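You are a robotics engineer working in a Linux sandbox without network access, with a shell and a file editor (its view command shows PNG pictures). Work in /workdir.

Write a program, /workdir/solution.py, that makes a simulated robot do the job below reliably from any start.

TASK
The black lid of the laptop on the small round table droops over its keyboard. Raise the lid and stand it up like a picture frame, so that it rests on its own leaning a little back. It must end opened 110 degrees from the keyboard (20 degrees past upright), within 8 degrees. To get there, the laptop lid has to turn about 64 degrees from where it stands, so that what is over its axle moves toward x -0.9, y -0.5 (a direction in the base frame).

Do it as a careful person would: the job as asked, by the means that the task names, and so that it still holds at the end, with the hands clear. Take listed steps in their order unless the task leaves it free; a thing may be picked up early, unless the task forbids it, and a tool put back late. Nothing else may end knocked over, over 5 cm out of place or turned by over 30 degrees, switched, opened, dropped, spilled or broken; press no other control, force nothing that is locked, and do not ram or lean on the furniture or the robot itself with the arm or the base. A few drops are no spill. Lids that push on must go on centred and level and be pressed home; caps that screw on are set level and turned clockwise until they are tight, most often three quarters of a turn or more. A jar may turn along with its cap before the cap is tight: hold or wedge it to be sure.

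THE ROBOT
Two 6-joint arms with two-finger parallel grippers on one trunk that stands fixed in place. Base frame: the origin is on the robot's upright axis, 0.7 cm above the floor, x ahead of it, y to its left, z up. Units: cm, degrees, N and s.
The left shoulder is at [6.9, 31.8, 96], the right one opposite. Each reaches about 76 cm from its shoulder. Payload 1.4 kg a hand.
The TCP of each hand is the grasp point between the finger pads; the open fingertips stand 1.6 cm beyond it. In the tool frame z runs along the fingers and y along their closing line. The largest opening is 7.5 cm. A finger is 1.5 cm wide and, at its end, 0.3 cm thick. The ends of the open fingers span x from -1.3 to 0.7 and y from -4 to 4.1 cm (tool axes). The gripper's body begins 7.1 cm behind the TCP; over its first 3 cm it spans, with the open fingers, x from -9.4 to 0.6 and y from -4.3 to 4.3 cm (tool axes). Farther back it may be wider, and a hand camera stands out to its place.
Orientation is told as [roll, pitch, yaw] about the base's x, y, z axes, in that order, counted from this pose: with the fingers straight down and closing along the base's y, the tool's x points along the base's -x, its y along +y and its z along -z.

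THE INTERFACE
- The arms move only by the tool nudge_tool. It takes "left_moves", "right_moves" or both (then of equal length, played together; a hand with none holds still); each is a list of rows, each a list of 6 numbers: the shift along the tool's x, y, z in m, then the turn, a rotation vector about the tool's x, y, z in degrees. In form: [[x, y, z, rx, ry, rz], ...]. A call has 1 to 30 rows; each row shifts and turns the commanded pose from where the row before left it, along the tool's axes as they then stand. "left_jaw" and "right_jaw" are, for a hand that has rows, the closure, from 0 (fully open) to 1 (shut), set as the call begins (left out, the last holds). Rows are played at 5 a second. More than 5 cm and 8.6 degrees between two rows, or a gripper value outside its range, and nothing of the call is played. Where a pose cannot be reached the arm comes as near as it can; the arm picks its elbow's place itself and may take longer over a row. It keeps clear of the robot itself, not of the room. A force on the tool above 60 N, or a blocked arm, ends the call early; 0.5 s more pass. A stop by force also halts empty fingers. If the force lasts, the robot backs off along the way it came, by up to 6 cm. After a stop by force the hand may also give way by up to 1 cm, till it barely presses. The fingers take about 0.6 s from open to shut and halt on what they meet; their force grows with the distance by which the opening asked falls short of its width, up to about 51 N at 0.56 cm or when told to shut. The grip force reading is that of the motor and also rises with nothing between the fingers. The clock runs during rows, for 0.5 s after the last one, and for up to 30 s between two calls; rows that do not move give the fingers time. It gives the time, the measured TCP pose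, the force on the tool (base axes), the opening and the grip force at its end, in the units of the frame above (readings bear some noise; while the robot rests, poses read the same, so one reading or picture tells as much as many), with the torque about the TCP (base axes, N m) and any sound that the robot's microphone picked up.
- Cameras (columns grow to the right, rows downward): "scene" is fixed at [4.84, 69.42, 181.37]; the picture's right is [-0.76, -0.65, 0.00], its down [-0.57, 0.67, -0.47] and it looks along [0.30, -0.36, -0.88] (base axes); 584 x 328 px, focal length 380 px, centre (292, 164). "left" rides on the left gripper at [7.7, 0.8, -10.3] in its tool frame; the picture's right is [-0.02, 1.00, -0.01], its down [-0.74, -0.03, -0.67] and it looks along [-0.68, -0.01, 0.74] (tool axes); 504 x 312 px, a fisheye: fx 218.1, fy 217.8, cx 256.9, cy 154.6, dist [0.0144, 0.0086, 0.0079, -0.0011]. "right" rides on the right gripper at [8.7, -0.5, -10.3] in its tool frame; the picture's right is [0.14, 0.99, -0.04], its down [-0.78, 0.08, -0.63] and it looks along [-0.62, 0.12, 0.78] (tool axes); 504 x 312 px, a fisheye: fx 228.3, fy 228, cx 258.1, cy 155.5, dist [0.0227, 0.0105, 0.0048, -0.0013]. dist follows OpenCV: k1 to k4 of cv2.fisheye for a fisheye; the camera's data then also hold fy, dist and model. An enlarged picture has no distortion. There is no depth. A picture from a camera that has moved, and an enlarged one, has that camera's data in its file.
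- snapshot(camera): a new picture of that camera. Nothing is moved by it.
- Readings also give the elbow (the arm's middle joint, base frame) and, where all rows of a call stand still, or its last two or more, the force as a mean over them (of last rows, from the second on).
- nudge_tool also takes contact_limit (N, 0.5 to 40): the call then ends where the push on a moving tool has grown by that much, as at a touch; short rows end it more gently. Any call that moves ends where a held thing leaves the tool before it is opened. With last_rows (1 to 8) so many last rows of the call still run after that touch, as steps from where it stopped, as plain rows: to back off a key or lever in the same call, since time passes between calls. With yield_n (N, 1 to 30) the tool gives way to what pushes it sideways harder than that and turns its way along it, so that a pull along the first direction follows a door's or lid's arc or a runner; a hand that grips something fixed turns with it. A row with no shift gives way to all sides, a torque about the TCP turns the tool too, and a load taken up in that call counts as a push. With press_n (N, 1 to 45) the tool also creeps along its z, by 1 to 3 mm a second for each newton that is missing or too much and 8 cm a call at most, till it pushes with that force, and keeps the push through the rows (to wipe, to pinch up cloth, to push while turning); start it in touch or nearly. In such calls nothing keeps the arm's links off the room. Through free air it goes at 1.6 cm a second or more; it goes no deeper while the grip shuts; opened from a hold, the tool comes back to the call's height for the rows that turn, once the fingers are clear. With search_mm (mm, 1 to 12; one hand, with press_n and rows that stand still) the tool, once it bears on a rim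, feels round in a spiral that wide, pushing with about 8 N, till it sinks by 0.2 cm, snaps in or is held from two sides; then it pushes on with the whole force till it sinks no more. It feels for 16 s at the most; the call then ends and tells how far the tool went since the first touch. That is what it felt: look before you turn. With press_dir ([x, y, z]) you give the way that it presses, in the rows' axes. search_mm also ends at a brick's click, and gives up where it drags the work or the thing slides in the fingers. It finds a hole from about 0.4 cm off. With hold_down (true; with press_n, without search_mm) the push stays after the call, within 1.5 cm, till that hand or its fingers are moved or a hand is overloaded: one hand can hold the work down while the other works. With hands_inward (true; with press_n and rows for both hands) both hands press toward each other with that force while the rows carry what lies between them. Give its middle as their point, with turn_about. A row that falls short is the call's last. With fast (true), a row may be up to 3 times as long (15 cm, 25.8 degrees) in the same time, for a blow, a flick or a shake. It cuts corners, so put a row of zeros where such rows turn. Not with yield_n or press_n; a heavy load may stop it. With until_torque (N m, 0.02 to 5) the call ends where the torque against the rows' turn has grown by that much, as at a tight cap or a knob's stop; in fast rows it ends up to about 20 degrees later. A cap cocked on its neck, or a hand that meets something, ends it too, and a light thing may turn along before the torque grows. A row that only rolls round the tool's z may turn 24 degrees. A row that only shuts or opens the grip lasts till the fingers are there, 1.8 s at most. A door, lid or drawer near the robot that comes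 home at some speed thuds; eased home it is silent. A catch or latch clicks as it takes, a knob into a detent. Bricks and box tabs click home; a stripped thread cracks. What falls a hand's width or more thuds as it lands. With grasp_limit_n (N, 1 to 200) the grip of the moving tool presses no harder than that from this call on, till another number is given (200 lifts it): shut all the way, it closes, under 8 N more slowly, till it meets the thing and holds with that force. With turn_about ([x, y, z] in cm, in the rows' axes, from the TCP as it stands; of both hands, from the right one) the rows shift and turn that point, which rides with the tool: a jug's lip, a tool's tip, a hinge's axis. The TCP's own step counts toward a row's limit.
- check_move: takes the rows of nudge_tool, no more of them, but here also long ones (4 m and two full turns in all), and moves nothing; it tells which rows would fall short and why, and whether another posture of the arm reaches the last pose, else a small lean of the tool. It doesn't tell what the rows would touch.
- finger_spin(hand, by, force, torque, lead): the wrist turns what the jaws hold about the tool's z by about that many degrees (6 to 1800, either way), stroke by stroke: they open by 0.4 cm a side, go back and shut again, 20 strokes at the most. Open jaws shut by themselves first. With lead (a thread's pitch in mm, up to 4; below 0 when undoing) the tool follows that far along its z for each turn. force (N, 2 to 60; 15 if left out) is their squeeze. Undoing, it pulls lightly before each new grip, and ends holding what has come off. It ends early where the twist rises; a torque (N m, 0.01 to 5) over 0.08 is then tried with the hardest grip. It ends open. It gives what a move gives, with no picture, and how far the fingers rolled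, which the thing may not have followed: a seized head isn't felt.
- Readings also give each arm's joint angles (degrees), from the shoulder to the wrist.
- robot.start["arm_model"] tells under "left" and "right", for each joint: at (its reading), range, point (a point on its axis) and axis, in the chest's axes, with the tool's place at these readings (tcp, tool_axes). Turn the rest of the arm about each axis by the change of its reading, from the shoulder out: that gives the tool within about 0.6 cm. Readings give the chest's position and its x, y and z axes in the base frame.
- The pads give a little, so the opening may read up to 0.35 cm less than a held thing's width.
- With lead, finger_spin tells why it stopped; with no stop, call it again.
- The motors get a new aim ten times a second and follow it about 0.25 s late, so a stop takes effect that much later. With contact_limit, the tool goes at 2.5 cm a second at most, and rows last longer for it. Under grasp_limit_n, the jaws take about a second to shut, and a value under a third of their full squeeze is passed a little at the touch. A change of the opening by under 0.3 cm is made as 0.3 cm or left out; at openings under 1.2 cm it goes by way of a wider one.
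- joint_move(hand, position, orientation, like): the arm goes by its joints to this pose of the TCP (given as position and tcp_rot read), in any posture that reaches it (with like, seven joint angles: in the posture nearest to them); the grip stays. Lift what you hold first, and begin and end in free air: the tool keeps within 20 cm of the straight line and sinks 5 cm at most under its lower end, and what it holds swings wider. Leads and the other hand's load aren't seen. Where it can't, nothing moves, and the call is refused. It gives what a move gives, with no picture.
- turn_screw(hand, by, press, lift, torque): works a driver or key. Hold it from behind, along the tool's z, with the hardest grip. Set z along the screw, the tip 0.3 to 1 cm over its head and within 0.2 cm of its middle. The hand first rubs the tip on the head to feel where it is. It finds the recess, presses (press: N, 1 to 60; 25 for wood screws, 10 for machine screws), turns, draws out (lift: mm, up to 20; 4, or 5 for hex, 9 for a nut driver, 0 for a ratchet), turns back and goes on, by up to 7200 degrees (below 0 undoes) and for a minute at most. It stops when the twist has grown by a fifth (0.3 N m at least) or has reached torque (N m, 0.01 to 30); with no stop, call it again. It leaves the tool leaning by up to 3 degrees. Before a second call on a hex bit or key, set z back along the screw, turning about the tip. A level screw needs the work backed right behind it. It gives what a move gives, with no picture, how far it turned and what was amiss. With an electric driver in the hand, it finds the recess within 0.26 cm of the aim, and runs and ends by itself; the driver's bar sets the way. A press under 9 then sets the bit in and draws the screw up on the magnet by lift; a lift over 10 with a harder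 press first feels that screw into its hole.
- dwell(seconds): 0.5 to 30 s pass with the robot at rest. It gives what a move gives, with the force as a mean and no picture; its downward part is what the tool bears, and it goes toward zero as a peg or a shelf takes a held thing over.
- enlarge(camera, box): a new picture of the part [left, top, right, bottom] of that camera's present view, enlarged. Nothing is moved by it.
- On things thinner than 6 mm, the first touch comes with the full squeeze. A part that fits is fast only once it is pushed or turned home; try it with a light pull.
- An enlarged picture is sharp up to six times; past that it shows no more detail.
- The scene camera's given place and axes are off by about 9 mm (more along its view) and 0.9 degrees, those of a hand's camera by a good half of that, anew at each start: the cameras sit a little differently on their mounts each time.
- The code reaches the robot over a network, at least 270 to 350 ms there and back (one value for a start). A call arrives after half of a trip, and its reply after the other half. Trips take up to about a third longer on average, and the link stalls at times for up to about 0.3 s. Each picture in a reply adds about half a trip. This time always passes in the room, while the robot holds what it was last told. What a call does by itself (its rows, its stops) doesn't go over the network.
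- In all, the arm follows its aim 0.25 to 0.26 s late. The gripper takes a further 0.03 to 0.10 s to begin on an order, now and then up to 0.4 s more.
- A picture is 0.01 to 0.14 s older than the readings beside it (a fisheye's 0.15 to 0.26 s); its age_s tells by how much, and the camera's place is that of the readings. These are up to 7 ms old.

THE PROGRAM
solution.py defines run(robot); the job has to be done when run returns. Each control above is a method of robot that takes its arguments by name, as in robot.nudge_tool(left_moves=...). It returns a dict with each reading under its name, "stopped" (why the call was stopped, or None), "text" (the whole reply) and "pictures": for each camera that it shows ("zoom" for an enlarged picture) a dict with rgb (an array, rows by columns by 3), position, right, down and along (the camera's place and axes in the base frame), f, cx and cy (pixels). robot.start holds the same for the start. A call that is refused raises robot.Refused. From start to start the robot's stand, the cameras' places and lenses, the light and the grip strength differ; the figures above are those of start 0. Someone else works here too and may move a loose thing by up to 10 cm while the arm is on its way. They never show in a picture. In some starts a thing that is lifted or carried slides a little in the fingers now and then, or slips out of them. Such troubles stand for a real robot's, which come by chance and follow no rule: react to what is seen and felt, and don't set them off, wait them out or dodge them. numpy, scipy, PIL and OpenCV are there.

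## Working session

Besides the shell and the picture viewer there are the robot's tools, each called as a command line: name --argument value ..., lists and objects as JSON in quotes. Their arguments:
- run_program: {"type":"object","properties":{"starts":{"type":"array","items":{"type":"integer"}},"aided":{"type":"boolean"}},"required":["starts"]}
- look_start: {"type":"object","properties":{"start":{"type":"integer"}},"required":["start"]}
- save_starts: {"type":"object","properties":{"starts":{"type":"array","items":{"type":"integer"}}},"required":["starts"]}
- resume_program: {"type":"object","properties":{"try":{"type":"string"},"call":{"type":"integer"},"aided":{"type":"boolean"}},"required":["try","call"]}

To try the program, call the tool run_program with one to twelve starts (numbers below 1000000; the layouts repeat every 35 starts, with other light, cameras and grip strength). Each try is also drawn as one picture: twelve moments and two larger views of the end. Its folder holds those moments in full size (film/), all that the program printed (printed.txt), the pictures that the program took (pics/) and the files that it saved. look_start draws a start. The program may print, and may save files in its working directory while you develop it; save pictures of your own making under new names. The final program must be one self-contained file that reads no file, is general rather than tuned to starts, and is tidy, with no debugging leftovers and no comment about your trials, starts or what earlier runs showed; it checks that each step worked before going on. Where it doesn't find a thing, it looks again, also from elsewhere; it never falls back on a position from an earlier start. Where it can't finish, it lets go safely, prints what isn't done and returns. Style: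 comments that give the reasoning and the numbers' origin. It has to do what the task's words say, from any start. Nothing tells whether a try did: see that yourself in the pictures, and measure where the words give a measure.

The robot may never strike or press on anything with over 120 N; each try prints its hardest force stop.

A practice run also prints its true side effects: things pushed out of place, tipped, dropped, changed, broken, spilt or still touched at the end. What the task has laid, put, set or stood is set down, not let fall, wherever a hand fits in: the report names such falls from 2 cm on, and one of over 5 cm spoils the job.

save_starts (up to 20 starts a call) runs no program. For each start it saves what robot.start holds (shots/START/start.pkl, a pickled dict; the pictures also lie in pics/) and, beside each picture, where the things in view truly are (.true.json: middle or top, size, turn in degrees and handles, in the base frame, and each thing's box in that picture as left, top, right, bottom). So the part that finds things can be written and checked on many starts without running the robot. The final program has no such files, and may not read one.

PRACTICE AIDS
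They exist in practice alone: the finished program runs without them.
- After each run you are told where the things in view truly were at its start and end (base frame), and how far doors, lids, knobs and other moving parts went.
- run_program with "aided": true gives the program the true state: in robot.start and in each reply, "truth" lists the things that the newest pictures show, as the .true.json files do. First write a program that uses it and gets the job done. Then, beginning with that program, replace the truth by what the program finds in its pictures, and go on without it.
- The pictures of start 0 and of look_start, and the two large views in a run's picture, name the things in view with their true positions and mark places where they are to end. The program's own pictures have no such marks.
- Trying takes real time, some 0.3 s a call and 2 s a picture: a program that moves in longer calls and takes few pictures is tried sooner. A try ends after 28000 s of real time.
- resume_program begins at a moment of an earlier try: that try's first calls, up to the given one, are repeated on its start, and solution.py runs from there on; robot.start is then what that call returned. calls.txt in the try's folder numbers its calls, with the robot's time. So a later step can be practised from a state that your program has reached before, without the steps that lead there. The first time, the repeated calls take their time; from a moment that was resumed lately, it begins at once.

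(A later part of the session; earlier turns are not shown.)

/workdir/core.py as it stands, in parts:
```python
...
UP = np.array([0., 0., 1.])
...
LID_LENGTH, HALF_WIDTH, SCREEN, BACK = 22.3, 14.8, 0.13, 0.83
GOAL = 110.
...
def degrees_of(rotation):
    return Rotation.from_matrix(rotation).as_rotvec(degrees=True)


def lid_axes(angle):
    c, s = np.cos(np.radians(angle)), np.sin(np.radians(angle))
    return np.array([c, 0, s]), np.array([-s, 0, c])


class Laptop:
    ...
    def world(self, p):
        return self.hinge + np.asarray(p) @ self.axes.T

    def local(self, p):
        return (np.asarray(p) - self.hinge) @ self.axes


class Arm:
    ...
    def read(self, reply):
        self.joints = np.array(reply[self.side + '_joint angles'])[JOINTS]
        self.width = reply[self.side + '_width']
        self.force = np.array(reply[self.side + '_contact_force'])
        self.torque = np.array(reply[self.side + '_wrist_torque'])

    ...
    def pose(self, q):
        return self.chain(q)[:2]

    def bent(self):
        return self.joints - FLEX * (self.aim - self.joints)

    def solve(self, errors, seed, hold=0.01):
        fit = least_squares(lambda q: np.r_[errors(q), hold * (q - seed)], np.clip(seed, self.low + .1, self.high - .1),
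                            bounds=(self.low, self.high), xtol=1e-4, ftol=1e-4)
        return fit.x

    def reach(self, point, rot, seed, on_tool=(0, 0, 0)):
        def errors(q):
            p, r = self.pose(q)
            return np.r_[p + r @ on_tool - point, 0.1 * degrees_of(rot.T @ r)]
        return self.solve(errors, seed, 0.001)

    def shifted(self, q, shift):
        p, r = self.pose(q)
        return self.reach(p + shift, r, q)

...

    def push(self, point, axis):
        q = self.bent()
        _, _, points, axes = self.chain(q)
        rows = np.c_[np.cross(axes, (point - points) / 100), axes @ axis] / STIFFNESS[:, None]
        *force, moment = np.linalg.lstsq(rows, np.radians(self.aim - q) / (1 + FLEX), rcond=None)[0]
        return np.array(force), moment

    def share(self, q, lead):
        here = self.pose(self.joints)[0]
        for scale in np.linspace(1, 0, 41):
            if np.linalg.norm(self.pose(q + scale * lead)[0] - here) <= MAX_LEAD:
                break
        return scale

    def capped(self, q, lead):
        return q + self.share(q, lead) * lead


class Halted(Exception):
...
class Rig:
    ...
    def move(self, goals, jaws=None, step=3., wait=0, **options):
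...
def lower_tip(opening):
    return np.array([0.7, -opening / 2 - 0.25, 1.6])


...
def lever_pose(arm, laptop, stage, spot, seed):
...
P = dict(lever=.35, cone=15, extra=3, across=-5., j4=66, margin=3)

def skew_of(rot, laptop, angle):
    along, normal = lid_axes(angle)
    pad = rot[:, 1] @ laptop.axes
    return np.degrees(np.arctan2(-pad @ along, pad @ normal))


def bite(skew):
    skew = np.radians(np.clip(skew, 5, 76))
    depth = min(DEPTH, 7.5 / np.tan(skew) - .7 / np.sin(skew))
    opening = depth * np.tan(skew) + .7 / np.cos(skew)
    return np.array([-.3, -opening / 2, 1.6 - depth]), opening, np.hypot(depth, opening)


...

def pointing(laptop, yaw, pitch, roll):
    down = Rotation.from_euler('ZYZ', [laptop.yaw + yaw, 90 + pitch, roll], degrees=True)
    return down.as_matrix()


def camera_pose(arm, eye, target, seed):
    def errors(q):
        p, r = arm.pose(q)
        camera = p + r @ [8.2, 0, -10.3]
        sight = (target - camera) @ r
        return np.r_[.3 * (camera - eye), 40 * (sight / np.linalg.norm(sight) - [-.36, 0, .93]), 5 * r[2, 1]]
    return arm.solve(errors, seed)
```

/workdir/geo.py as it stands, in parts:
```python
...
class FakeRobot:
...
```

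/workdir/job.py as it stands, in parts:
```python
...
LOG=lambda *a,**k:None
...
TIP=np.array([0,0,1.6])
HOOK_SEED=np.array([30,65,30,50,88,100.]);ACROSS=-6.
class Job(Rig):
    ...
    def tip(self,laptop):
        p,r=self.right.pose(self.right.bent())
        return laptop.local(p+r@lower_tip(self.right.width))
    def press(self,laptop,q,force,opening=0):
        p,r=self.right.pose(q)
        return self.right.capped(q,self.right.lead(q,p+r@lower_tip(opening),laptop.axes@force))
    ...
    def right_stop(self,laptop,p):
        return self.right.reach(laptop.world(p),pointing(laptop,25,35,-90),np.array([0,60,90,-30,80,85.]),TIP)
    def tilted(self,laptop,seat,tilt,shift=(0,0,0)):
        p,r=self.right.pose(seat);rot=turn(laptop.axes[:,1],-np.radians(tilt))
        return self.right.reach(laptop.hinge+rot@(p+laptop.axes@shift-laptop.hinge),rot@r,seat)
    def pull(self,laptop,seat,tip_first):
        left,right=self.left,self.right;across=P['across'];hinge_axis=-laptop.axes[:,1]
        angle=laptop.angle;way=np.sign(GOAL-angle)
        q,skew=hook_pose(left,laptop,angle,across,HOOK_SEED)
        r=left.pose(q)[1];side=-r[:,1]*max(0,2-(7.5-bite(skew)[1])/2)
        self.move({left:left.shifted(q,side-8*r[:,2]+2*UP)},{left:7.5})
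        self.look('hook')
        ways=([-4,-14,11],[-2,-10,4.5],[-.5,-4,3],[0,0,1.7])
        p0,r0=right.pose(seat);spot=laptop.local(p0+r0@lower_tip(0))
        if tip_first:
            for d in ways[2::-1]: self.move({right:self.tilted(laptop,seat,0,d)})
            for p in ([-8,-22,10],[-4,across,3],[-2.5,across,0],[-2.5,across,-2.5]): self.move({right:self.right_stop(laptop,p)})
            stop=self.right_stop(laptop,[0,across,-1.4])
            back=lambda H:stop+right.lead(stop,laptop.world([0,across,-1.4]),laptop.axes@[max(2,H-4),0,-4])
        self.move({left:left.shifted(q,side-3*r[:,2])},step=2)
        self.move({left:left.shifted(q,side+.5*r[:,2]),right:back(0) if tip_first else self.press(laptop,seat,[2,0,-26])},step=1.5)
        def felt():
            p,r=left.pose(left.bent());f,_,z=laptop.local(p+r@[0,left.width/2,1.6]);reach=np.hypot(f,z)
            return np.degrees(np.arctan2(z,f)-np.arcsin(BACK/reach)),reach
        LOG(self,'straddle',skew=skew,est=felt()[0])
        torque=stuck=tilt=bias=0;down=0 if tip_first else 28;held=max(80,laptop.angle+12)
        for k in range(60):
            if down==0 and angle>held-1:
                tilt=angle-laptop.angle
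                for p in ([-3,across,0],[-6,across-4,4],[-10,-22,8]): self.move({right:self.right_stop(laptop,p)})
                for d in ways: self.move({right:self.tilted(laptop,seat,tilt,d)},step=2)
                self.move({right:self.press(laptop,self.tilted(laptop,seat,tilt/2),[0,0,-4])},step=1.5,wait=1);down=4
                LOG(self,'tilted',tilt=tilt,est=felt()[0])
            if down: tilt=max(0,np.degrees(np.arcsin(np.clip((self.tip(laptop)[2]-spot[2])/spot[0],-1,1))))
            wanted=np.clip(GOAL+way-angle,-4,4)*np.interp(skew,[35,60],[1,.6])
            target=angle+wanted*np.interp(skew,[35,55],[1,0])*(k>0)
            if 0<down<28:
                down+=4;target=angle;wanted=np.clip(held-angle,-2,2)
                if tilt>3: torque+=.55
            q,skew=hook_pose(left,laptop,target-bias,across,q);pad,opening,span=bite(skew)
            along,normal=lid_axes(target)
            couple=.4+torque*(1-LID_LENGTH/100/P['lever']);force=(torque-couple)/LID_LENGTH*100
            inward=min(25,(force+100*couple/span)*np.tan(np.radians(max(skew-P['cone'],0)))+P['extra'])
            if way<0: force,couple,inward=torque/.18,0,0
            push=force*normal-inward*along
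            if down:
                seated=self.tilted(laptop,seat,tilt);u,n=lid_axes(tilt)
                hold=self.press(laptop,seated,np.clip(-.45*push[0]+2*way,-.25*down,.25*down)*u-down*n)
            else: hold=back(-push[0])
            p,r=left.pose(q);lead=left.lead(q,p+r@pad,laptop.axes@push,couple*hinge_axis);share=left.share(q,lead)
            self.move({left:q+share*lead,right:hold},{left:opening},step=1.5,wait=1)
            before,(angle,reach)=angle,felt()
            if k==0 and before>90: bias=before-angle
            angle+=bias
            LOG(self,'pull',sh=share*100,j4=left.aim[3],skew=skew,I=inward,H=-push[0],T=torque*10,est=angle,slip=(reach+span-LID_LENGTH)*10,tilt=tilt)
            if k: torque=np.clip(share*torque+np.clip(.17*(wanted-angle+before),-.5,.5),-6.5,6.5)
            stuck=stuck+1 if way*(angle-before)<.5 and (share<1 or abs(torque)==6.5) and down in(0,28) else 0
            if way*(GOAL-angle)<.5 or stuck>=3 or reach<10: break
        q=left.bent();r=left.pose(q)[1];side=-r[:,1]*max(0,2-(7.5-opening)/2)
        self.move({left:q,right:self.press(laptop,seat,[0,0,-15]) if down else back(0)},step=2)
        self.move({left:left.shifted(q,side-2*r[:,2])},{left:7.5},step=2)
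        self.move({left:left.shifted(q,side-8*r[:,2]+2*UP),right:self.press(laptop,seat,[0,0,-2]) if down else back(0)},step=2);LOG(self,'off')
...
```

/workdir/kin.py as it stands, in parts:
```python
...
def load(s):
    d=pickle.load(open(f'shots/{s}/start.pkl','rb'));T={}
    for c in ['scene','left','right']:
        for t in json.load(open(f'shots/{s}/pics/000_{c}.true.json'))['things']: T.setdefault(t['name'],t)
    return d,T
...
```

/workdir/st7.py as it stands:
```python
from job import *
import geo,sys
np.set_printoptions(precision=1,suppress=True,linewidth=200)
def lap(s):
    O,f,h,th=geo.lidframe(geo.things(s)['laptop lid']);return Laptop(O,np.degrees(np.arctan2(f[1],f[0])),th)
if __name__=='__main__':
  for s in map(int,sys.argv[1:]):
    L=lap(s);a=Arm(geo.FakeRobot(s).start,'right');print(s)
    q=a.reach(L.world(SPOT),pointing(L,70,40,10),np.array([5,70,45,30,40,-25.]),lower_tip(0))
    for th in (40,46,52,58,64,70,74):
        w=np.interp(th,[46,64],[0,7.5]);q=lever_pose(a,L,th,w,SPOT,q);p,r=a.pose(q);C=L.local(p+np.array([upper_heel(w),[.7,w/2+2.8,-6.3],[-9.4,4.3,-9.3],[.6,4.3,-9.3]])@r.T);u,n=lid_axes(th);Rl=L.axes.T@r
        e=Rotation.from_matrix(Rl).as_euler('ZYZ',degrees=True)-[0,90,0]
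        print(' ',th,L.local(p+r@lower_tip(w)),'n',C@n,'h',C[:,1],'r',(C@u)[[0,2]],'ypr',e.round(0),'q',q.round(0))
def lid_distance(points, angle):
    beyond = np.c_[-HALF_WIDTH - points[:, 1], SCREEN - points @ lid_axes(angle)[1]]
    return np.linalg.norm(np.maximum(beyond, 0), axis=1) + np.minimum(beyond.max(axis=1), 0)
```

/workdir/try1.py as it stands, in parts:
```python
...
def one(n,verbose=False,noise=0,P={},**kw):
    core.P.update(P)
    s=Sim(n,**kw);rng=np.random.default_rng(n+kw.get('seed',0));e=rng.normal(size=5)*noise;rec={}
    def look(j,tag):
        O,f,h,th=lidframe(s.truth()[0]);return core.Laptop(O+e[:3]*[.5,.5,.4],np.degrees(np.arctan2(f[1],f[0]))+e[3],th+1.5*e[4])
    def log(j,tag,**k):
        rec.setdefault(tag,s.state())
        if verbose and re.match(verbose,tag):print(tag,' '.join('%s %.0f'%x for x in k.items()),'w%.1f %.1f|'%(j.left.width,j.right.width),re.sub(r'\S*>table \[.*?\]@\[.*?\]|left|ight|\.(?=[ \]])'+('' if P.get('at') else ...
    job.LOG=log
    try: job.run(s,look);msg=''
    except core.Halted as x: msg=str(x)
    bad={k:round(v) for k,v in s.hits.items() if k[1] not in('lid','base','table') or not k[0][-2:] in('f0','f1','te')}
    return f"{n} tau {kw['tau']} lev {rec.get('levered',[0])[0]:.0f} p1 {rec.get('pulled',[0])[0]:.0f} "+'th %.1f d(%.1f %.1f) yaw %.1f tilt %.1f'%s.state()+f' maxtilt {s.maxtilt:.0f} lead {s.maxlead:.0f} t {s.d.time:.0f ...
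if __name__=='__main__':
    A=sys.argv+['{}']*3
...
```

```bash
cd /workdir && python - <<'EOF'
s=open('core.py').read()
a=s.index('    def push(self');b=s.index('    def share')
s=s[:a]+s[b:]
a=s.index('DEPTH = ');b=s.index('def skew_of')
s=s[:a]+'''P = dict(depth=3.5, cone=17, j4=56, pinch=9)


'''+s[b:]
a=s.index('def bite');b=s.index('def pointing')
s=s[:a]+'''def bite(skew, shut):
    skew = np.radians(np.clip(skew, 5, 76))
    depth = min(P['depth'], 7.5 / np.tan(skew) - .7 / np.sin(skew))
    opening = depth * np.tan(skew) + .7 / np.cos(skew) if shut else 7.5
    return np.array([-.3, -opening / 2, 1.6 - depth])


def hook_pose(arm, laptop, angle, across, seed, shut=False):
    along, normal = lid_axes(angle)
    edge = LID_LENGTH * along + SCREEN * normal + [0, across, 0]

    def errors(q):
        p, r = arm.pose(q)
        skew = skew_of(r, laptop, angle)
        off = laptop.local(p + r @ bite(skew, shut)) - edge
        return np.r_[[10, 2, 10] * off, 30 * r[:, 1] @ laptop.axes[:, 1],
                     .05 * (skew - 15), 3 * r[:, 2] @ laptop.axes[:, 1], .5 * max(0, q[3] - P['j4'])]
    q = arm.solve(errors, seed)
    return q, skew_of(arm.pose(q)[1], laptop, angle)


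'''+s[b:]
open('core.py','w').write(s)
s=open('job.py').read()
a=s.index('    def pull');b=s.index('def run')
s=s[:a]+'''    def pull(self,laptop,seat,tip_first):
        left,right=self.left,self.right;across=-2 if tip_first else -6;hinge_axis=-laptop.axes[:,1]
        angle=laptop.angle
        q,skew=hook_pose(left,laptop,angle,across,HOOK_SEED)
        r=left.pose(q)[1];side=-r[:,1]*2
        self.move({left:left.shifted(q,side-8*r[:,2]+2*UP)},{left:7.5})
        self.look('hook')
        ways=([-4,-14,11],[-2,-10,4.5],[-.5,-4,3],[0,0,1.7])
        p0,r0=right.pose(seat);spot=laptop.local(p0+r0@lower_tip(0))
        if tip_first:
            for d in ways[2::-1]: self.move({right:self.tilted(laptop,seat,0,d)})
            for p in ([-8,-22,10],[-4,across,3],[-2.5,across,0],[-2.5,across,-2.5]): self.move({right:self.right_stop(laptop,p)})
            stop=self.right_stop(laptop,[0,across,-1.4])
            back=lambda H:stop+right.lead(stop,laptop.world([0,across,-1.4]),laptop.axes@[max(1,H-5),0,-4])
        self.move({left:left.shifted(q,side-3*r[:,2])},step=2)
        self.move({left:left.shifted(q,side+.5*r[:,2]),right:back(0) if tip_first else self.press(laptop,seat,[2,0,-26])},step=1.5)
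        shut=False
        def felt():
            p,r=left.pose(left.bent());f,_,z=laptop.local(p+r@[-.3,-left.width/2,bite(skew,shut)[2]])
            return np.degrees(np.arctan2(z,f)),np.hypot(f,z)
        LOG(self,'straddle',skew=skew,est=felt()[0])
        self.move({left:q+left.lead(q,left.pose(q)[0],4*r[:,1])},step=1.5,wait=1)
        first=radius=felt()[1]
        force=stuck=tilt=0;down=0 if tip_first else 28;held=max(80,laptop.angle+12)
        for k in range(60):
            if down==0 and angle>held-1:
                tilt=angle-laptop.angle
                for p in ([-3,across,0],[-6,across-4,4],[-10,-22,8]): self.move({right:self.right_stop(laptop,p)})
                for d in ways: self.move({right:self.tilted(laptop,seat,tilt,d)},step=2)
                self.move({right:self.press(laptop,self.tilted(laptop,seat,tilt/2),[0,0,-4])},step=1.5,wait=1);down=4
                LOG(self,'tilted',tilt=tilt,est=felt()[0])
            if down: tilt=max(0,np.degrees(np.arcsin(np.clip((self.tip(laptop)[2]-spot[2])/spot[0],-1,1))))
            wanted=min(4,GOAL+1.5-angle)
            if 0<down<28:
                down+=4;wanted=np.clip(held-angle,-2,2)
                if tilt>3: force+=2.2
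            if not shut and skew<36 and force>P['pinch']: shut,force=True,force-7
            q,skew=hook_pose(left,laptop,angle+wanted,across,q,shut)
            along,normal=lid_axes(angle+wanted);p,r=left.pose(q)
            for cone in range(P['cone'],36,3):
                inward=(force+3)*max(np.tan(np.radians(skew-cone)),1 if shut else .5)+np.clip(6*(radius-first),0,6)
                push=force*normal-inward*along
                lead=left.lead(q,p+r@bite(skew,shut),laptop.axes@push,1.5*shut*hinge_axis);share=left.share(q,lead)
                if share==1: break
            if down:
                seated=self.tilted(laptop,seat,tilt);u,n=lid_axes(tilt)
                hold=self.press(laptop,seated,np.clip(-.45*push[0]+2,0,.25*down)*u-down*n)
            else: hold=back(-push[0])
            self.move({left:q+share*lead,right:hold},{left:0 if shut else 7.5},step=1.5,wait=1)
            before,(angle,radius)=angle,felt()
            LOG(self,'pull',c=cone,j4=left.aim[3],s=skew,I=inward,F=force,est=angle,r=radius*10,a=tilt)
            force=np.clip(share*force+np.clip(.7*(.8*wanted-angle+before),-2.5,2.5),0,26)
            stuck=stuck+1 if angle-before<.5 and (share<1 or force==26) and down in(0,28) else 0
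            if GOAL-angle<.5 or stuck>=3 or abs(radius-LID_LENGTH)>4: break
        q=left.bent();r=left.pose(q)[1];side=-r[:,1]*2*(not shut)
        self.move({left:q,right:self.press(laptop,seat,[0,0,-15]) if down else back(0)},{left:7.5},step=2)
        self.move({left:left.shifted(q,side-2*r[:,2])},step=2)
        self.move({left:left.shifted(q,side-8*r[:,2]+2*UP),right:self.press(laptop,seat,[0,0,-2]) if down else back(0)},step=2);LOG(self,'off')
        if not down: raise Halted('not tipped')
'''+s[b:]
open('job.py','w').write(s)
EOF
sed -i "s/'w%.1f %.1f|'%(j.left.width,j.right.width)/'w%.1f|'%(j.left.width)/" try1.py
python try1.py 3 3.6 'off' 'dict(tip=0)' 'dict(pad=.4)'; python try1.py 12 4.5 'pull|strad|tilted|off' 'dict(tip=1)' 'dict(pad=.4)'
```

```text
off  w7.5| th 112.1 d(-0.5 0.1) yaw 0.1 tilt 0.0 rf1>base [0 -0 -2]
3 tau 3.6 lev 68 p1 112 th 112.1 d(-0.5 0.1) yaw 0.1 tilt 0.0 maxtilt 3 lead 21 t 115 {} 
straddle skew 72 est 62 w7.5| th 62.1 d(1.3 2.6) yaw 0.6 tilt 0.0 rplate>lid [-0 2 1] rf0>lid [3 1 -1]
pull c 17 j4 49 s 66 I 3 F 0 est 65 r 239 a 0 w7.5| th 62.1 d(1.3 2.6) yaw 0.7 tilt 0.0 f1>lid [-6 1 -3] rplate>lid [0 2 0] rf0>lid [4 1 -2]
pull c 17 j4 53 s 61 I 5 F 0 est 67 r 242 a 0 w7.5| th 62.1 d(1.2 2.7) yaw 0.9 tilt 0.0 f1>lid [-6 1 -5] rplate>lid [0 2 0] rf0>lid [4 1 -1]
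pull c 17 j4 59 s 57 I 7 F 1 est 75 r 135 a 0 w7.5| th 62.1 d(1.2 2.7) yaw 0.9 tilt 0.0 rplate>lid [-1 2 0] rf0>lid [3 0 -2]
off  w7.5| th 62.1 d(1.2 2.7) yaw 0.9 tilt 0.0 rplate>lid [-1 2 0] rf0>lid [3 0 -2]
12 tau 4.5 lev 62 p1 0 th 62.1 d(1.2 2.7) yaw 0.9 tilt 0.0 maxtilt 5 lead 21 t 84 {} not tipped
```

```bash
cd /workdir && python - <<'EOF'
s=open('job.py').read()
s=s.replace("pointing(laptop,25,35,-90),np.array([0,60,90,-30,80,85.])","pointing(laptop,20,35,90),np.array([25,60,90,-30,97,85.])")
s=s.replace("left.pose(q)[0],4*r[:,1])","left.pose(q)[0],4*r[:,1]+3*r[:,2])")
s=s.replace("first=radius=felt()[1]","first=radius=felt()[1];LOG(self,'straddled',skew=skew,est=felt()[0],r=first*10)")
s=s.replace("""            q,skew=hook_pose(left,laptop,angle+wanted,across,q,shut)
            along,normal=lid_axes(angle+wanted);""","""            step=wanted*np.interp(skew,[40,65],[1,.25])
            q,skew=hook_pose(left,laptop,angle+step,across,q,shut)
            along,normal=lid_axes(angle+step);""")
s=s.replace("inward=(force+3)*max(np.tan(np.radians(skew-cone)),1 if shut else .5)+","inward=2+(force+3)*max(np.tan(np.radians(skew+step-cone)),.8 if shut else .4)+")
open('job.py','w').write(s)
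EOF
cat > t.py <<'EOF'
from st7 import *
for s in (12,3,0):
  L=lap(s);j=Job(geo.FakeRobot(s));a=j.right
  for ypr,seed in(((20,35,90),[25,60,90,-30,97,85.]),((20,35,-90),[25,60,90,-30,97,-85.]),((20,35,0),[25,60,90,-30,97,0.])):
    q=a.reach(L.world([0,-2,-1.4]),pointing(L,*ypr),np.array(seed),TIP);p,r=a.pose(q);print(s,ypr,q,L.local(p+r@TIP),degrees_of(r.T@pointing(L,*ypr)))
EOF
python t.py;python try1.py 12 4.5 'pull|strad|tilted|off' 'dict(tip=1)' 'dict(pad=.4)'
```

```text
12 (20, 35, 90) [ 25.3  56.7 107.9 -38.6 102.3  98.8] [ 0.  -2.  -1.4] [-0. -0.  0.]
12 (20, 35, -90) [ 36.1  60.1  98.  -30.2 110.9 -74.5] [ 0.  -2.  -1.4] [0. 0. 0.]
12 (20, 35, 0) [ 29.8  54.9  98.  -26.2 105.9  11.5] [ 0.  -2.  -1.4] [0. 0. 0.]
3 (20, 35, 90) [ 31.2  51.6 119.5 -42.9 111.8 106.2] [ 0.  -2.  -1.4] [-0. -0.  0.]
3 (20, 35, -90) [ 41.7  56.  105.4 -30.  119.9 -66.3] [ 0.  -2.  -1.4] [0. 0. 0.]
3 (20, 35, 0) [ 35.   49.3 108.5 -28.6 114.7  18.8] [ 0.  -2.  -1.4] [ 0. -0.  0.]
0 (20, 35, 90) [52.9 94.9 24.   3.6 94.2 92.7] [-0.1 -2.1 -1.4] [ 2.6  0.6 -0.4]
0 (20, 35, -90) [ 59.9  96.   24.   -0.6  95.2 -85.2] [-0.3 -2.2 -1.3] [-5.6  4.5  0.9]
0 (20, 35, 0) [56.2 93.9 24.  -3.4 95.   3.8] [-0.5 -2.3 -1.3] [ 1.9 10.6 -0.4]
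straddle skew 72 est 63 w7.5| th 62.1 d(-0.3 -0.1) yaw -0.9 tilt 0.0 f0>lid [3 -0 -2]
straddled skew 72 est 63 r 224 w7.5| th 62.1 d(-0.3 -0.1) yaw -0.9 tilt 0.0 f0>lid [1 0 -0] f1>lid [-3 1 -4]
pull c 17 j4 51 s 70 I 6 F 0 est 63 r 224 a 0 w7.5| th 62.1 d(-0.3 -0.1) yaw -1.0 tilt 0.0 f1>lid [-5 2 -5]
pull c 17 j4 55 s 69 I 8 F 1 est 64 r 224 a 0 w7.5| th 62.0 d(-0.5 -0.1) yaw -1.1 tilt 0.0 f1>lid [-7 2 -6] rf0>lid [2 -0 0]
pull c 17 j4 58 s 67 I 10 F 3 est 65 r 225 a 0 w7.5| th 62.0 d(-0.5 -0.1) yaw -1.1 tilt 0.1 f1>lid [-9 2 -7] rf0>lid [5 0 0]
pull c 17 j4 62 s 66 I 12 F 5 est 65 r 226 a 0 w7.5| th 62.0 d(-0.5 -0.1) yaw -1.1 tilt 0.4 f1>lid [-11 2 -9] rf0>lid [10 0 0]
pull c 17 j4 66 s 65 I 14 F 7 est 66 r 226 a 0 w7.5| th 62.0 d(-0.5 -0.1) yaw -1.1 tilt 1.0 f1>lid [-12 2 -11] rf0>lid [15 0 2]
pull c 17 j4 69 s 64 I 16 F 8 est 68 r 228 a 0 w7.5| th 62.0 d(-0.5 -0.0) yaw -1.1 tilt 1.8 f1>lid [-12 1 -12] rf0>lid [16 0 5]
pull c 17 j4 72 s 62 I 17 F 10 est 69 r 229 a 0 w7.5| th 62.0 d(-0.5 -0.0) yaw -1.0 tilt 2.6 f1>lid [-13 1 -13] rf0>lid [16 0 7]
pull c 17 j4 76 s 58 I 18 F 11 est 71 r 231 a 0 w7.5| th 62.0 d(-0.6 -0.0) yaw -0.9 tilt 4.1 f1>lid [-13 0 -15] rf0>lid [16 0 12]
pull c 17 j4 80 s 54 I 18 F 12 est 74 r 233 a 0 w7.5| th 62.0 d(-0.6 0.1) yaw -0.5 tilt 7.1 f1>lid [-12 0 -16] rf0>lid [15 1 13]
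pull c 17 j4 84 s 48 I 17 F 12 est 81 r 198 a 0 w7.5| th 62.0 d(-1.3 0.5) yaw 1.6 tilt 23.5 
tilted tilt 19 est 101 w7.5| th 61.8 d(-2.9 0.3) yaw 1.0 tilt 39.3 plate>lid [7 1 -16] f1>lid [-6 0 -3]
pull c 17 j4 71 s 41 I 7 F 10 est 94 r 176 a 0 w7.5| th 61.9 d(-2.3 0.3) yaw 1.0 tilt 35.4 plate>lid [1 -1 -6] f1>lid [-2 -0 0]
off  w7.5| th 61.9 d(-1.2 3.1) yaw 6.4 tilt 0.0 
pulled  w7.5| th 61.9 d(-1.2 3.1) yaw 6.4 tilt 0.0 
12 tau 4.5 lev 62 p1 62 th 61.9 d(-1.2 3.1) yaw 6.4 tilt 0.0 maxtilt 39 lead 21 t 116 {('rightcam', 'table'): 4, ('lid', 'small parts box'): 10} 
```

```bash
cd /workdir && cat > t.py <<'EOF'
import pickle,numpy as np,cv2
from PIL import Image
d=pickle.load(open('runs/022_start16/data.pkl','rb'));print([x['tag'] for x in d])
rows=[]
for i in (1,4,len(d)-1):
    rows.append(np.hstack([cv2.resize(d[i]['pics'][c]['rgb'],(504,312)) for c in('scene','left','right')]))
Image.fromarray(np.vstack(rows)).save('pics/v16.png')
EOF
python t.py
```

```text
['start', 'views', 'near', 'between', 'hook', 'between', 'hook', 'between', 'end']Traceback (most recent call last):
  File "/workdir/t.py", line 6, in <module>
    rows.append(np.hstack([cv2.resize(d[i]['pics'][c]['rgb'],(504,312)) for c in('scene','left','right')]))
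                                      ~~~~~~~~~~~~^^^
KeyError: 'scene'
```

View /workdir/pics/v16.png

```text
The path /workdir/pics/v16.png does not exist. Please provide a valid path.
```

```bash
cd /workdir && sed -i 's/(1,4,len/(1,3,len/' t.py && python t.py
```

```text
['start', 'views', 'near', 'between', 'hook', 'between', 'hook', 'between', 'end']
```

View /workdir/pics/v16.png

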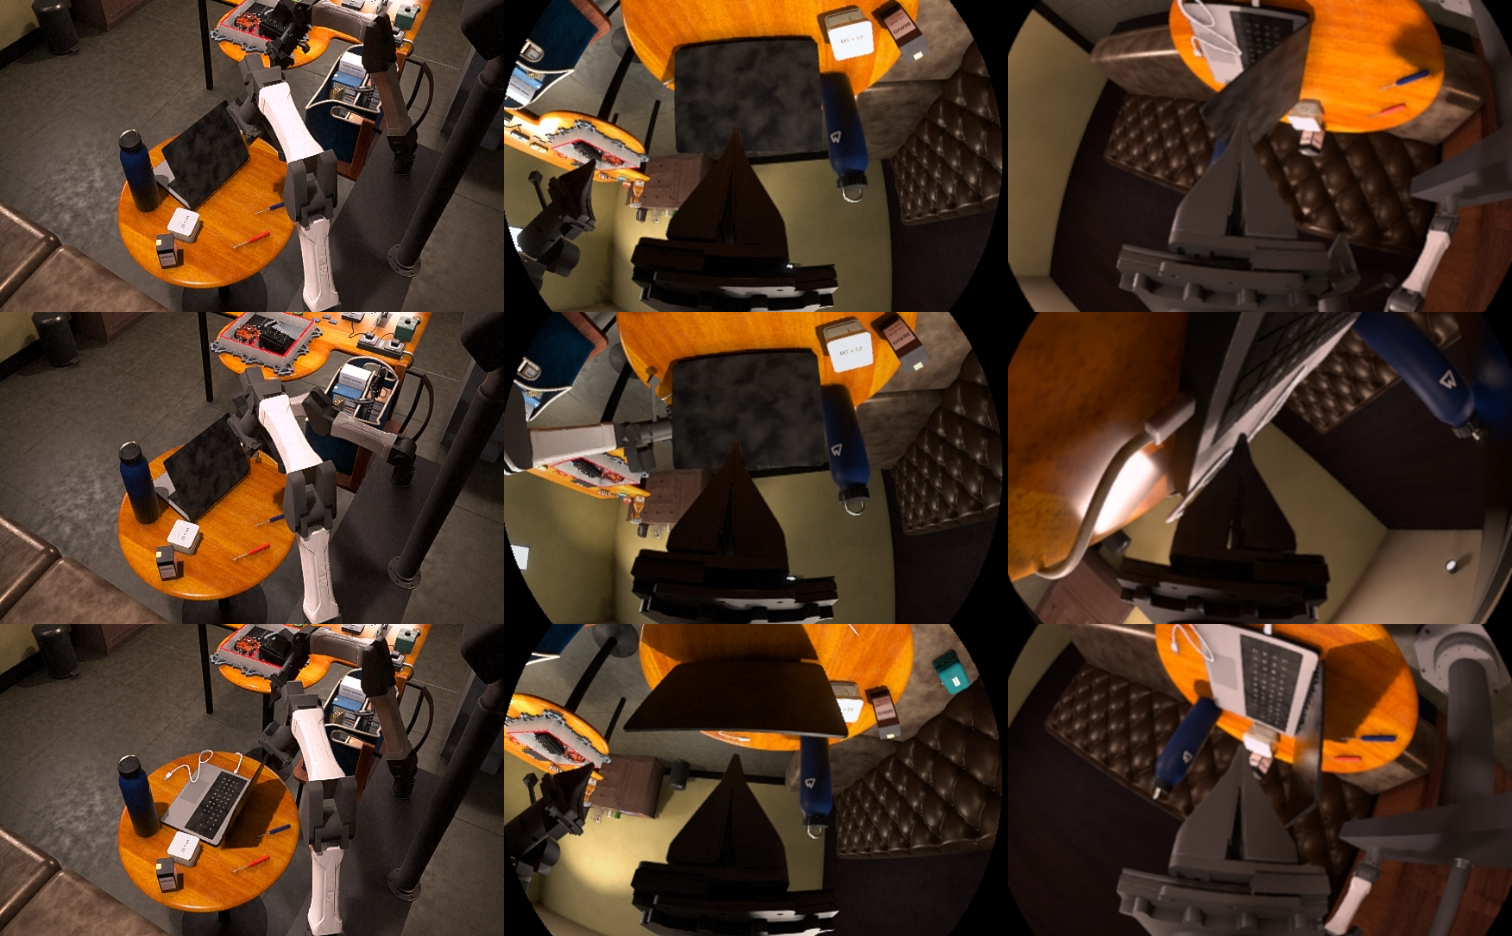

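```bash
cd /workdir && cat > job.py <<'EOF'
from core import *
LOG=lambda *a,**k:None
SPOT=np.array([14.5,-11,0])
TIP=np.array([0,0,1.6])
MIDDLE=np.array([11.5,0,0])
HOOK_SEED=np.array([30,65,30,50,88,100.])
WAY_IN=([-4,-14,11],[-2,-10,4.5],[-.5,-4,3],[0,0,1.7])
P.update(across=-7,c0=.55,c1=.45,near=61,dmax=7,heavy=17)
class Job(Rig):
    def views(self,laptop):
        qr=camera_pose(self.right,laptop.world([0,-42,30]),laptop.world([9,-4,6]),np.array([10,45,70,10,40,-20.]))
        ql=camera_pose(self.left,laptop.world([-28,4,36]),laptop.world([6,0,8]),np.array([20,20,70,50,90,0.]))
        return {self.right:qr,self.left:ql}
    def stop_pose(self,laptop,p):
        return self.left.reach(laptop.world(p),pointing(laptop,-20,32,90),np.array([35,60,90,-30,97,-85.]),TIP)
    def tip(self,laptop):
        p,r=self.right.pose(self.right.bent())
        return laptop.local(p+r@lower_tip(self.right.width))
    def press(self,laptop,q,force,opening=0):
        p,r=self.right.pose(q)
        return self.right.capped(q,self.right.lead(q,p+r@lower_tip(opening),laptop.axes@force))
    def seat(self,laptop,stage=0,lift=0):
        return lever_pose(self.right,laptop,stage,self.spot+lift*UP,np.array([5,70,45,20,45,25.]))[0]
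    def enter(self,laptop):
        left,right=self.left,self.right;self.spot=SPOT
        q=self.seat(laptop)
        way=[right.shifted(q,laptop.axes@d) for d in WAY_IN]
        self.move({right:way[0]},{right:0})
        self.move({right:way[1]},step=2)
        self.look('near')
        self.move({right:way[2]},step=2)
        self.move({right:way[3]},step=1.5)
        self.move({right:self.press(laptop,q,[0,0,-10])},step=1.5,wait=1)
        self.spot=np.r_[SPOT[:2],self.tip(laptop)[2]]
        LOG(self,'seated',z=self.spot[2]*10,f=self.tip(laptop)[0]*10)
    def behind(self,laptop,h):
        for p,step in(([-12,h+2,10],3),([-4,h,3],2),([-2.5,h,0],2),([-2.5,h,-2.5],1.5)): self.move({self.left:self.stop_pose(laptop,p)},{self.left:0},step=step)
    def lever(self,laptop):
        left,right,spot=self.left,self.right,self.spot
        self.behind(laptop,-10)
        stop=self.stop_pose(laptop,[0,-10,-1.4]);rear=laptop.world([0,-10,-1.4]);peak=0
        def stroke(stages):
            nonlocal peak
            heave,trim=0.,np.zeros(3);k=waited=0;q=self.seat(laptop,stages[0])
            while waited<12:
                q,opening=lever_pose(right,laptop,stages[k],spot,q)
                on_tool=[-9.4,max(4.3,opening/2+2.8),-7]
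                p,r=right.pose(q);tip,heel=p+r@lower_tip(opening),p+r@on_tool
                f,_,z=laptop.local(heel);normal=laptop.axes@[-z,0,f]/np.hypot(f,z)
                trim[2]=-max(12+.4*heave,1.05*heave)
                lead=right.lead(q,tip,laptop.axes@trim)+right.lead(q,heel,heave*normal);share=right.share(q,lead);heave*=share
                self.move({right:q+share*lead,left:stop+left.lead(stop,rear,laptop.axes@[max(2,.85*heave-4),0,-4])},{right:opening},step=1.5,wait=1,grasp_limit_n=200)
                p,r=right.pose(right.bent());lag=(heel-p-r@on_tool)@normal;off=self.tip(laptop)-spot
                LOG(self,'lever',s=stages[k]*100,heave=heave,sh=share*100,lag=lag*10,f=off[0]*10,h=off[1]*10,z=off[2]*10)
                peak=max(peak,heave)
                heave=np.clip(heave+np.clip(3*lag,-4,3),0,36)
                if stages[k]>1: trim=np.clip(trim-.5*(off-[1.3*lag,0,0]),-6,6)
                waited+=1 if share==1 else 4
                if off[2]>1.3 or k==len(stages)-1 and lag<.5: break
                if lag<.8 and k<len(stages)-1: k,waited=k+1,0
            return stages[k]
        if laptop.angle<54:
            stroke([0,.7,1]);peak=0
            self.move({right:self.press(laptop,self.seat(laptop),[0,0,-4]),left:stop},{right:0},step=2)
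        self.move({right:self.seat(laptop,2,.7),left:stop},step=2)
        stage=stroke(np.r_[2:6.01:.2])
        far=np.linalg.norm((laptop.world(spot)-right.points[1])[:2])-P['near']
        draw=min(far,P['dmax']) if peak>P['heavy'] and far>2 and not self.drawn else 0
        self.move({right:self.press(laptop,self.seat(laptop,max(2,stage-1.5)),[0,0,-4],6),left:self.stop_pose(laptop,[-2.5,-10,0])},step=2)
        self.move({left:self.stop_pose(laptop,[-12,-6,10])})
        shift=laptop.axes@[-draw,.25*draw,0]
        if draw:
            self.drawn=True
            self.move({right:right.shifted(self.seat(laptop,stage-.6,.3),shift)},step=1,wait=1);LOG(self,'drawn',d=draw*10)
        self.move({right:right.shifted(self.seat(laptop,2,1.5),shift)},{right:0},step=2)
        self.move({right:right.shifted(self.seat(laptop,0,1.5),shift)},step=2)
        return draw
    def pull(self,laptop):
        left,right=self.left,self.right;across=P['across'];hinge_axis=-laptop.axes[:,1]
        angle=laptop.angle;seat=self.seat(laptop)
        q,skew=hook_pose(left,laptop,angle,across,HOOK_SEED)
        r=left.pose(q)[1];side=-r[:,1]*2
        self.move({left:left.shifted(q,side-8*r[:,2]+2*UP),right:self.seat(laptop,0,1.5)},{left:7.5})
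        self.look('hook')
        self.move({left:left.shifted(q,side-3*r[:,2])},step=2)
        self.move({left:left.shifted(q,side+.5*r[:,2]),right:self.press(laptop,seat,[2,0,-26])},step=1.5)
        def felt():
            p,r=left.pose(left.bent());f,_,z=laptop.local(p+r@[-.3,-left.width/2,bite(skew,0)[2]])
            return np.degrees(np.arctan2(z,f)),np.hypot(f,z)
        self.move({left:q+left.lead(q,left.pose(q)[0],4*r[:,1]+3*r[:,2])},step=1.5,wait=1)
        first=radius=felt()[1];LOG(self,'straddled',skew=skew,est=felt()[0],r=first*10)
        torque=stuck=0;shut=False
        for k in range(60):
            wanted=min(4,GOAL+1-angle)
            step=wanted*np.interp(skew,[40,65],[1,.25])
            shut=shut or torque>2.4 and skew<62
            q,skew=hook_pose(left,laptop,angle+step,across,q,shut)
            along,normal=lid_axes(angle+step);p,r=left.pose(q);pad=bite(skew,shut);span=np.hypot(2*pad[1],1.6-pad[2])/100
            near=np.clip(np.interp(skew,[35,55,68],[P['c0'],P['c1'],0])*(torque-1.5)/span,3,40)*shut
            force=(torque-near*span)*100/LID_LENGTH
            for cone in range(P['cone'],36,3):
                inward=2+max((force+near+3)*np.tan(np.radians(skew+step-cone)),.7*force)+np.clip(6*(radius-first),0,6)
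                push=force*normal-inward*along
                lead=left.lead(q,p+r@pad,laptop.axes@push,near*span*hinge_axis);share=left.share(q,lead)
                if share==1: break
            grip=((force+2*near)*np.cos(np.radians(skew))+inward*np.sin(np.radians(skew)))/2
            hold=self.press(laptop,seat,[np.clip(-.45*push[0]+2,0,7.5),0,-30])
            self.move({left:q+share*lead,right:hold},{left:0 if shut else 7.5},step=1.5,wait=1,grasp_limit_n=float(max(8,grip)) if shut else 200)
            before,(angle,radius)=angle,felt()
            LOG(self,'pull',c=cone,j4=left.aim[3],s=skew,T=torque*10,I=inward,F=force,Q=near,est=angle,r=radius*10,z=10*(self.tip(laptop)-self.spot)[2])
            torque=np.clip(share*torque+np.clip(.16*(.8*wanted-angle+before),-.55,.55),0,6.5)
            stuck=stuck+1 if angle-before<.5 and (share<1 or torque==6.5) else 0
            if GOAL-angle<1 or stuck>=3 or abs(radius-LID_LENGTH)>3.5: break
        q=left.bent();r=left.pose(q)[1];side=-r[:,1]*2*(not shut)
        self.move({left:q,right:self.press(laptop,seat,[0,0,-15])},step=2,grasp_limit_n=8)
        self.move({left:left.shifted(q,side-1*r[:,2])},{left:7.5},step=2,wait=2,grasp_limit_n=200)
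        self.move({left:left.shifted(q,side-8*r[:,2]+2*UP),right:self.press(laptop,seat,[0,0,-2])},step=2);LOG(self,'off')
        self.move({right:self.seat(laptop,0,1.5)})
    def restore(self,laptop,home):
        left=self.left
        ahead=laptop.local(home.world(MIDDLE))[0]-MIDDLE[0]-1.5;swing=np.radians(home.yaw-laptop.yaw)
        h=np.clip(-250*swing/max(ahead,1),-12,12);way=ahead*(1+h*h/300)
        self.behind(laptop,h)
        for f in np.linspace(0,way,int(way)+2):
            q=self.stop_pose(laptop,[f,h+f*h*11.5/(300+h*h),-1.2])
            self.move({left:q+left.lead(q,left.pose(q)[0],laptop.axes@[4,0,-2])},step=1)
        LOG(self,'restored',h=h,way=way*10)
        self.move({left:self.stop_pose(laptop,[way-5,h,1.5])},step=2)
        self.move({left:self.stop_pose(laptop,[-13,h+2,10])})
def run(robot,look):
    job=Job(robot);left,right=job.left,job.right;job.drawn=False
    job.look=lambda tag:look(job,tag)
    laptop=job.look('start')
    job.move(job.views(laptop),{left:0,right:0})
    home=laptop=job.look('views')
    def again(tag):
        job.move({left:job.views(laptop)[left]});LOG(job,tag);return job.look('between')
    job.enter(laptop)
    while job.lever(laptop): laptop=again('drew')
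    laptop=again('levered')
    for k in range(P.get('tries',3)):
        if laptop.angle>GOAL-3.5: break
        job.pull(laptop);laptop=again('pulled')
    for d in ([0,-3,3],[-2,-15,10]): job.move({right:right.shifted(job.seat(laptop),laptop.axes@d)},step=2)
    job.move(job.views(laptop),{left:0,right:0})
    laptop=job.look('end')
    for k in range(3):
        if home.local(laptop.world(MIDDLE))[0]-MIDDLE[0]>-3: break
        job.restore(laptop,home);laptop=again('back')
    LOG(job,'end')
EOF
python - <<'EOF'
s=open('/workdir/try1.py').read()
a=s.index('    return f"{n} tau');b=s.index("if __name__")
s=s[:a]+'''    return f"{n} "+' '.join('%s %.2g'%(k,kw[k]) for k in('tau','pad','mut') if k in kw)+''.join(f'|{t[:3]} %.0f (%.1f %.1f) y%.0f'%rec[t][:4] for t in('drew','levered','pulled','end') if t in rec)+f' tilt {s.maxtilt:.0f} lead {s.maxlead:.0f} t {s.d.time:.0f} {bad or ""} {msg}'
'''+s[b:]
open('/workdir/try1.py','w').write(s)
EOF
python try1.py 12 4.6 'pull|strad|draw|off|rest' 'dict()' 'dict(pad=.4)'
```

```text
drawn d 34 w0.0| th 62.1 d(-1.7 -0.5) yaw -4.0 tilt 0.0 rf0>lid [-3 1 1] rf1>base [-0 0 -1]
straddled skew 72 est 63 r 224 w7.5| th 62.1 d(-1.9 -0.5) yaw -4.2 tilt 0.0 f1>lid [-3 2 -4] rf1>base [2 -0 -22]
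pull c 17 j4 50 s 71 T 0 I 6 F 0 Q 0 est 63 r 224 z -0 w7.5| th 62.2 d(-1.8 -0.5) yaw -4.2 tilt 0.0 f1>lid [-6 3 -4] rf1>base [3 -0 -25]
pull c 17 j4 54 s 69 T 3 I 8 F 2 Q 0 est 64 r 225 z -0 w7.5| th 62.2 d(-1.8 -0.5) yaw -4.2 tilt 0.0 f1>lid [-9 4 -6] rf1>base [4 -1 -26]
pull c 17 j4 59 s 68 T 8 I 11 F 3 Q 0 est 64 r 226 z -0 w7.5| th 62.2 d(-1.8 -0.5) yaw -4.1 tilt 0.0 f1>lid [-12 4 -7] rf1>base [5 -1 -26]
pull c 17 j4 64 s 68 T 12 I 14 F 5 Q 0 est 64 r 226 z -0 w7.5| th 62.3 d(-1.8 -0.5) yaw -4.1 tilt 0.0 f1>lid [-15 4 -9] rf1>base [6 -1 -27]
pull c 17 j4 68 s 67 T 17 I 17 F 8 Q 0 est 65 r 226 z -0 w7.5| th 62.3 d(-1.8 -0.5) yaw -4.1 tilt 0.0 f1>lid [-17 4 -11] rf1>base [6 -1 -26]
pull c 20 j4 70 s 67 T 22 I 18 F 10 Q 0 est 65 r 226 z -0 w7.5| th 62.4 d(-1.8 -0.5) yaw -4.0 tilt 0.0 f1>lid [-20 5 -11] rf1>base [6 -1 -26]
pull c 23 j4 72 s 67 T 27 I 18 F 12 Q 0 est 65 r 226 z -0 w7.5| th 62.5 d(-1.9 -0.4) yaw -4.0 tilt 0.0 f1>lid [-21 4 -11] rf1>base [7 -1 -27]
pull c 26 j4 73 s 66 T 31 I 19 F 14 Q 0 est 66 r 227 z -0 w7.5| th 62.5 d(-2.0 -0.4) yaw -4.0 tilt 0.0 f1>lid [-21 4 -11] rf1>base [7 -1 -27]
pull c 29 j4 73 s 65 T 35 I 18 F 16 Q 0 est 67 r 227 z -0 w7.5| th 62.6 d(-2.1 -0.4) yaw -4.0 tilt 0.0 f1>lid [-21 3 -11] rf1>base [7 -1 -28]
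pull c 29 j4 75 s 64 T 39 I 19 F 17 Q 0 est 68 r 228 z -0 w7.5| th 62.7 d(-2.3 -0.4) yaw -4.1 tilt 0.0 f1>lid [-22 3 -11] rf1>base [7 -1 -28]
pull c 32 j4 76 s 62 T 42 I 18 F 19 Q 0 est 69 r 229 z -0 w7.5| th 62.8 d(-2.5 -0.3) yaw -4.1 tilt 0.0 f1>lid [-22 2 -10] rf1>base [7 -1 -28]
pull c 35 j4 74 s 60 T 45 I 20 F 16 Q 11 est 160 r 122 z -0 w0.0| th 62.8 d(-2.7 -0.3) yaw -4.0 tilt 0.0 rf1>base [6 -1 -27]
off  w7.5| th 62.8 d(-2.7 -0.3) yaw -4.0 tilt 0.0 rf1>base [1 -0 -2]
pulled  w7.5| th 62.8 d(-2.7 -0.3) yaw -4.0 tilt 0.0 
straddled skew 69 est 63 r 224 w7.5| th 62.8 d(-2.7 -0.3) yaw -3.9 tilt 0.0 f0>lid [0 -0 -0] f1>lid [-3 2 -4] rf1>base [2 1 -23]
pull c 17 j4 52 s 68 T 0 I 6 F 0 Q 0 est 64 r 224 z -0 w7.5| th 62.8 d(-2.7 -0.3) yaw -3.9 tilt 0.0 f1>lid [-5 3 -4] rf1>base [3 0 -26]
pull c 17 j4 56 s 66 T 3 I 8 F 1 Q 0 est 65 r 225 z -0 w7.5| th 62.8 d(-2.7 -0.3) yaw -3.9 tilt 0.0 f1>lid [-8 3 -5] rf1>base [4 0 -27]
pull c 17 j4 61 s 65 T 7 I 10 F 3 Q 0 est 65 r 226 z -0 w7.5| th 62.8 d(-2.7 -0.3) yaw -3.9 tilt 0.0 f1>lid [-11 4 -7] rf1>base [5 0 -27]
pull c 17 j4 65 s 64 T 12 I 13 F 5 Q 0 est 65 r 226 z -0 w7.5| th 62.8 d(-2.7 -0.3) yaw -3.9 tilt 0.0 f1>lid [-14 3 -8] rf1>base [6 0 -27]
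pull c 17 j4 69 s 64 T 17 I 15 F 8 Q 0 est 65 r 227 z -0 w7.5| th 62.9 d(-2.7 -0.3) yaw -3.9 tilt 0.0 f1>lid [-16 4 -10] rf1>base [7 0 -28]
pull c 17 j4 73 s 63 T 22 I 18 F 10 Q 0 est 66 r 227 z -0 w7.5| th 62.9 d(-2.7 -0.3) yaw -3.9 tilt 0.0 f1>lid [-19 4 -11] rf1>base [7 -0 -28]
pull c 20 j4 75 s 63 T 26 I 18 F 12 Q 0 est 66 r 227 z -0 w7.5| th 63.0 d(-2.7 -0.3) yaw -3.8 tilt 0.0 f1>lid [-21 4 -11] rf1>base [7 -0 -28]
pull c 23 j4 76 s 63 T 31 I 19 F 14 Q 0 est 66 r 227 z -0 w7.5| th 63.1 d(-2.9 -0.2) yaw -3.8 tilt 0.0 f1>lid [-21 4 -12] rf1>base [7 -0 -28]
pull c 26 j4 77 s 61 T 35 I 18 F 16 Q 0 est 67 r 228 z -0 w7.5| th 63.2 d(-3.0 -0.2) yaw -3.7 tilt 0.0 f1>lid [-21 3 -11] rf1>base [7 -0 -28]
pull c 29 j4 77 s 60 T 39 I 21 F 14 Q 8 est 70 r 231 z -0 w5.2| th 63.2 d(-3.1 -0.2) yaw -3.6 tilt 0.0 f0>lid [8 -1 -4] f1>lid [-28 3 -11] rf1>base [7 -0 -27]
pull c 35 j4 75 s 56 T 40 I 19 F 13 Q 14 est 150 r 108 z -0 w-0.0| th 63.2 d(-3.1 -0.2) yaw -3.6 tilt 0.0 rf1>base [6 -0 -27]
off  w7.5| th 63.2 d(-3.1 -0.2) yaw -3.6 tilt 0.0 rf1>base [0 0 -2]
pulled  w7.5| th 63.2 d(-3.1 -0.2) yaw -3.6 tilt 0.0 
straddled skew 67 est 64 r 224 w7.5| th 63.2 d(-3.1 -0.1) yaw -3.5 tilt 0.0 f0>lid [1 -0 -0] f1>lid [-3 2 -4] rf1>base [2 1 -24]
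pull c 17 j4 53 s 66 T 0 I 6 F 0 Q 0 est 64 r 224 z -0 w7.5| th 63.1 d(-3.1 -0.1) yaw -3.5 tilt 0.0 f1>lid [-5 3 -4] rf1>base [3 1 -26]
pull c 17 j4 57 s 64 T 3 I 8 F 1 Q 0 est 65 r 225 z -0 w7.5| th 63.1 d(-3.1 -0.1) yaw -3.5 tilt 0.0 f1>lid [-8 3 -5] rf1>base [4 1 -27]
pull c 17 j4 61 s 63 T 7 I 10 F 3 Q 0 est 65 r 226 z -0 w7.5| th 63.2 d(-3.1 -0.1) yaw -3.5 tilt 0.0 f1>lid [-11 4 -6] rf1>base [5 1 -27]
pull c 17 j4 66 s 62 T 12 I 12 F 5 Q 0 est 66 r 227 z -0 w7.5| th 63.2 d(-3.1 -0.1) yaw -3.5 tilt 0.0 f1>lid [-13 4 -8] rf1>base [6 1 -28]
pull c 17 j4 70 s 62 T 17 I 15 F 7 Q 0 est 66 r 227 z -0 w7.5| th 63.3 d(-3.1 -0.1) yaw -3.5 tilt 0.0 f1>lid [-16 4 -9] rf1>base [7 1 -28]
pull c 17 j4 73 s 61 T 21 I 17 F 10 Q 0 est 66 r 228 z -0 w7.5| th 63.3 d(-3.1 -0.1) yaw -3.4 tilt 0.0 f1>lid [-19 4 -11] rf1>base [7 1 -28]
pull c 20 j4 76 s 60 T 26 I 19 F 10 Q 3 est 66 r 228 z -0 w7.3| th 63.4 d(-3.1 -0.1) yaw -3.4 tilt 0.0 f0>lid [2 -0 -1] f1>lid [-22 4 -12] rf1>base [7 0 -28]
pull c 26 j4 75 s 60 T 31 I 19 F 12 Q 5 est 67 r 228 z -0 w7.2| th 63.5 d(-3.2 -0.1) yaw -3.3 tilt 0.0 f0>lid [4 -0 -2] f1>lid [-25 4 -10] rf1>base [7 1 -28]
pull c 29 j4 76 s 59 T 35 I 19 F 13 Q 7 est 68 r 230 z -0 w6.0| th 63.5 d(-3.2 -0.1) yaw -3.3 tilt 0.0 f0>lid [7 -0 -3] f1>lid [-27 3 -10] rf1>base [7 0 -27]
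pull c 32 j4 77 s 57 T 38 I 20 F 13 Q 11 est 73 r 237 z -0 w0.5| th 63.5 d(-3.2 -0.1) yaw -3.2 tilt 0.0 f0>lid [4 -0 -2] f1>lid [-17 0 -16] rf1>base [6 0 -27]
pull c 35 j4 76 s 50 T 35 I 17 F 11 Q 15 est 136 r 113 z -0 w0.0| th 63.5 d(-3.2 -0.1) yaw -3.2 tilt 0.0 rf1>base [6 0 -27]
off  w7.5| th 63.5 d(-3.2 -0.1) yaw -3.2 tilt 0.0 rf1>base [0 1 -2]
pulled  w7.5| th 63.5 d(-3.2 -0.1) yaw -3.2 tilt 0.0 
restored h -8 way 21 w-0.0| th 63.5 d(-1.8 0.2) yaw 0.2 tilt 0.0 f0>base [3 -0 0]
12 tau 4.6 pad 0.4|dre 62 (-1.7 -0.5) y-4|lev 62 (-1.9 -0.5) y-4|pul 63 (-2.7 -0.3) y-4|end 63 (-1.8 0.2) y0 tilt 0 lead 22 t 229  
```

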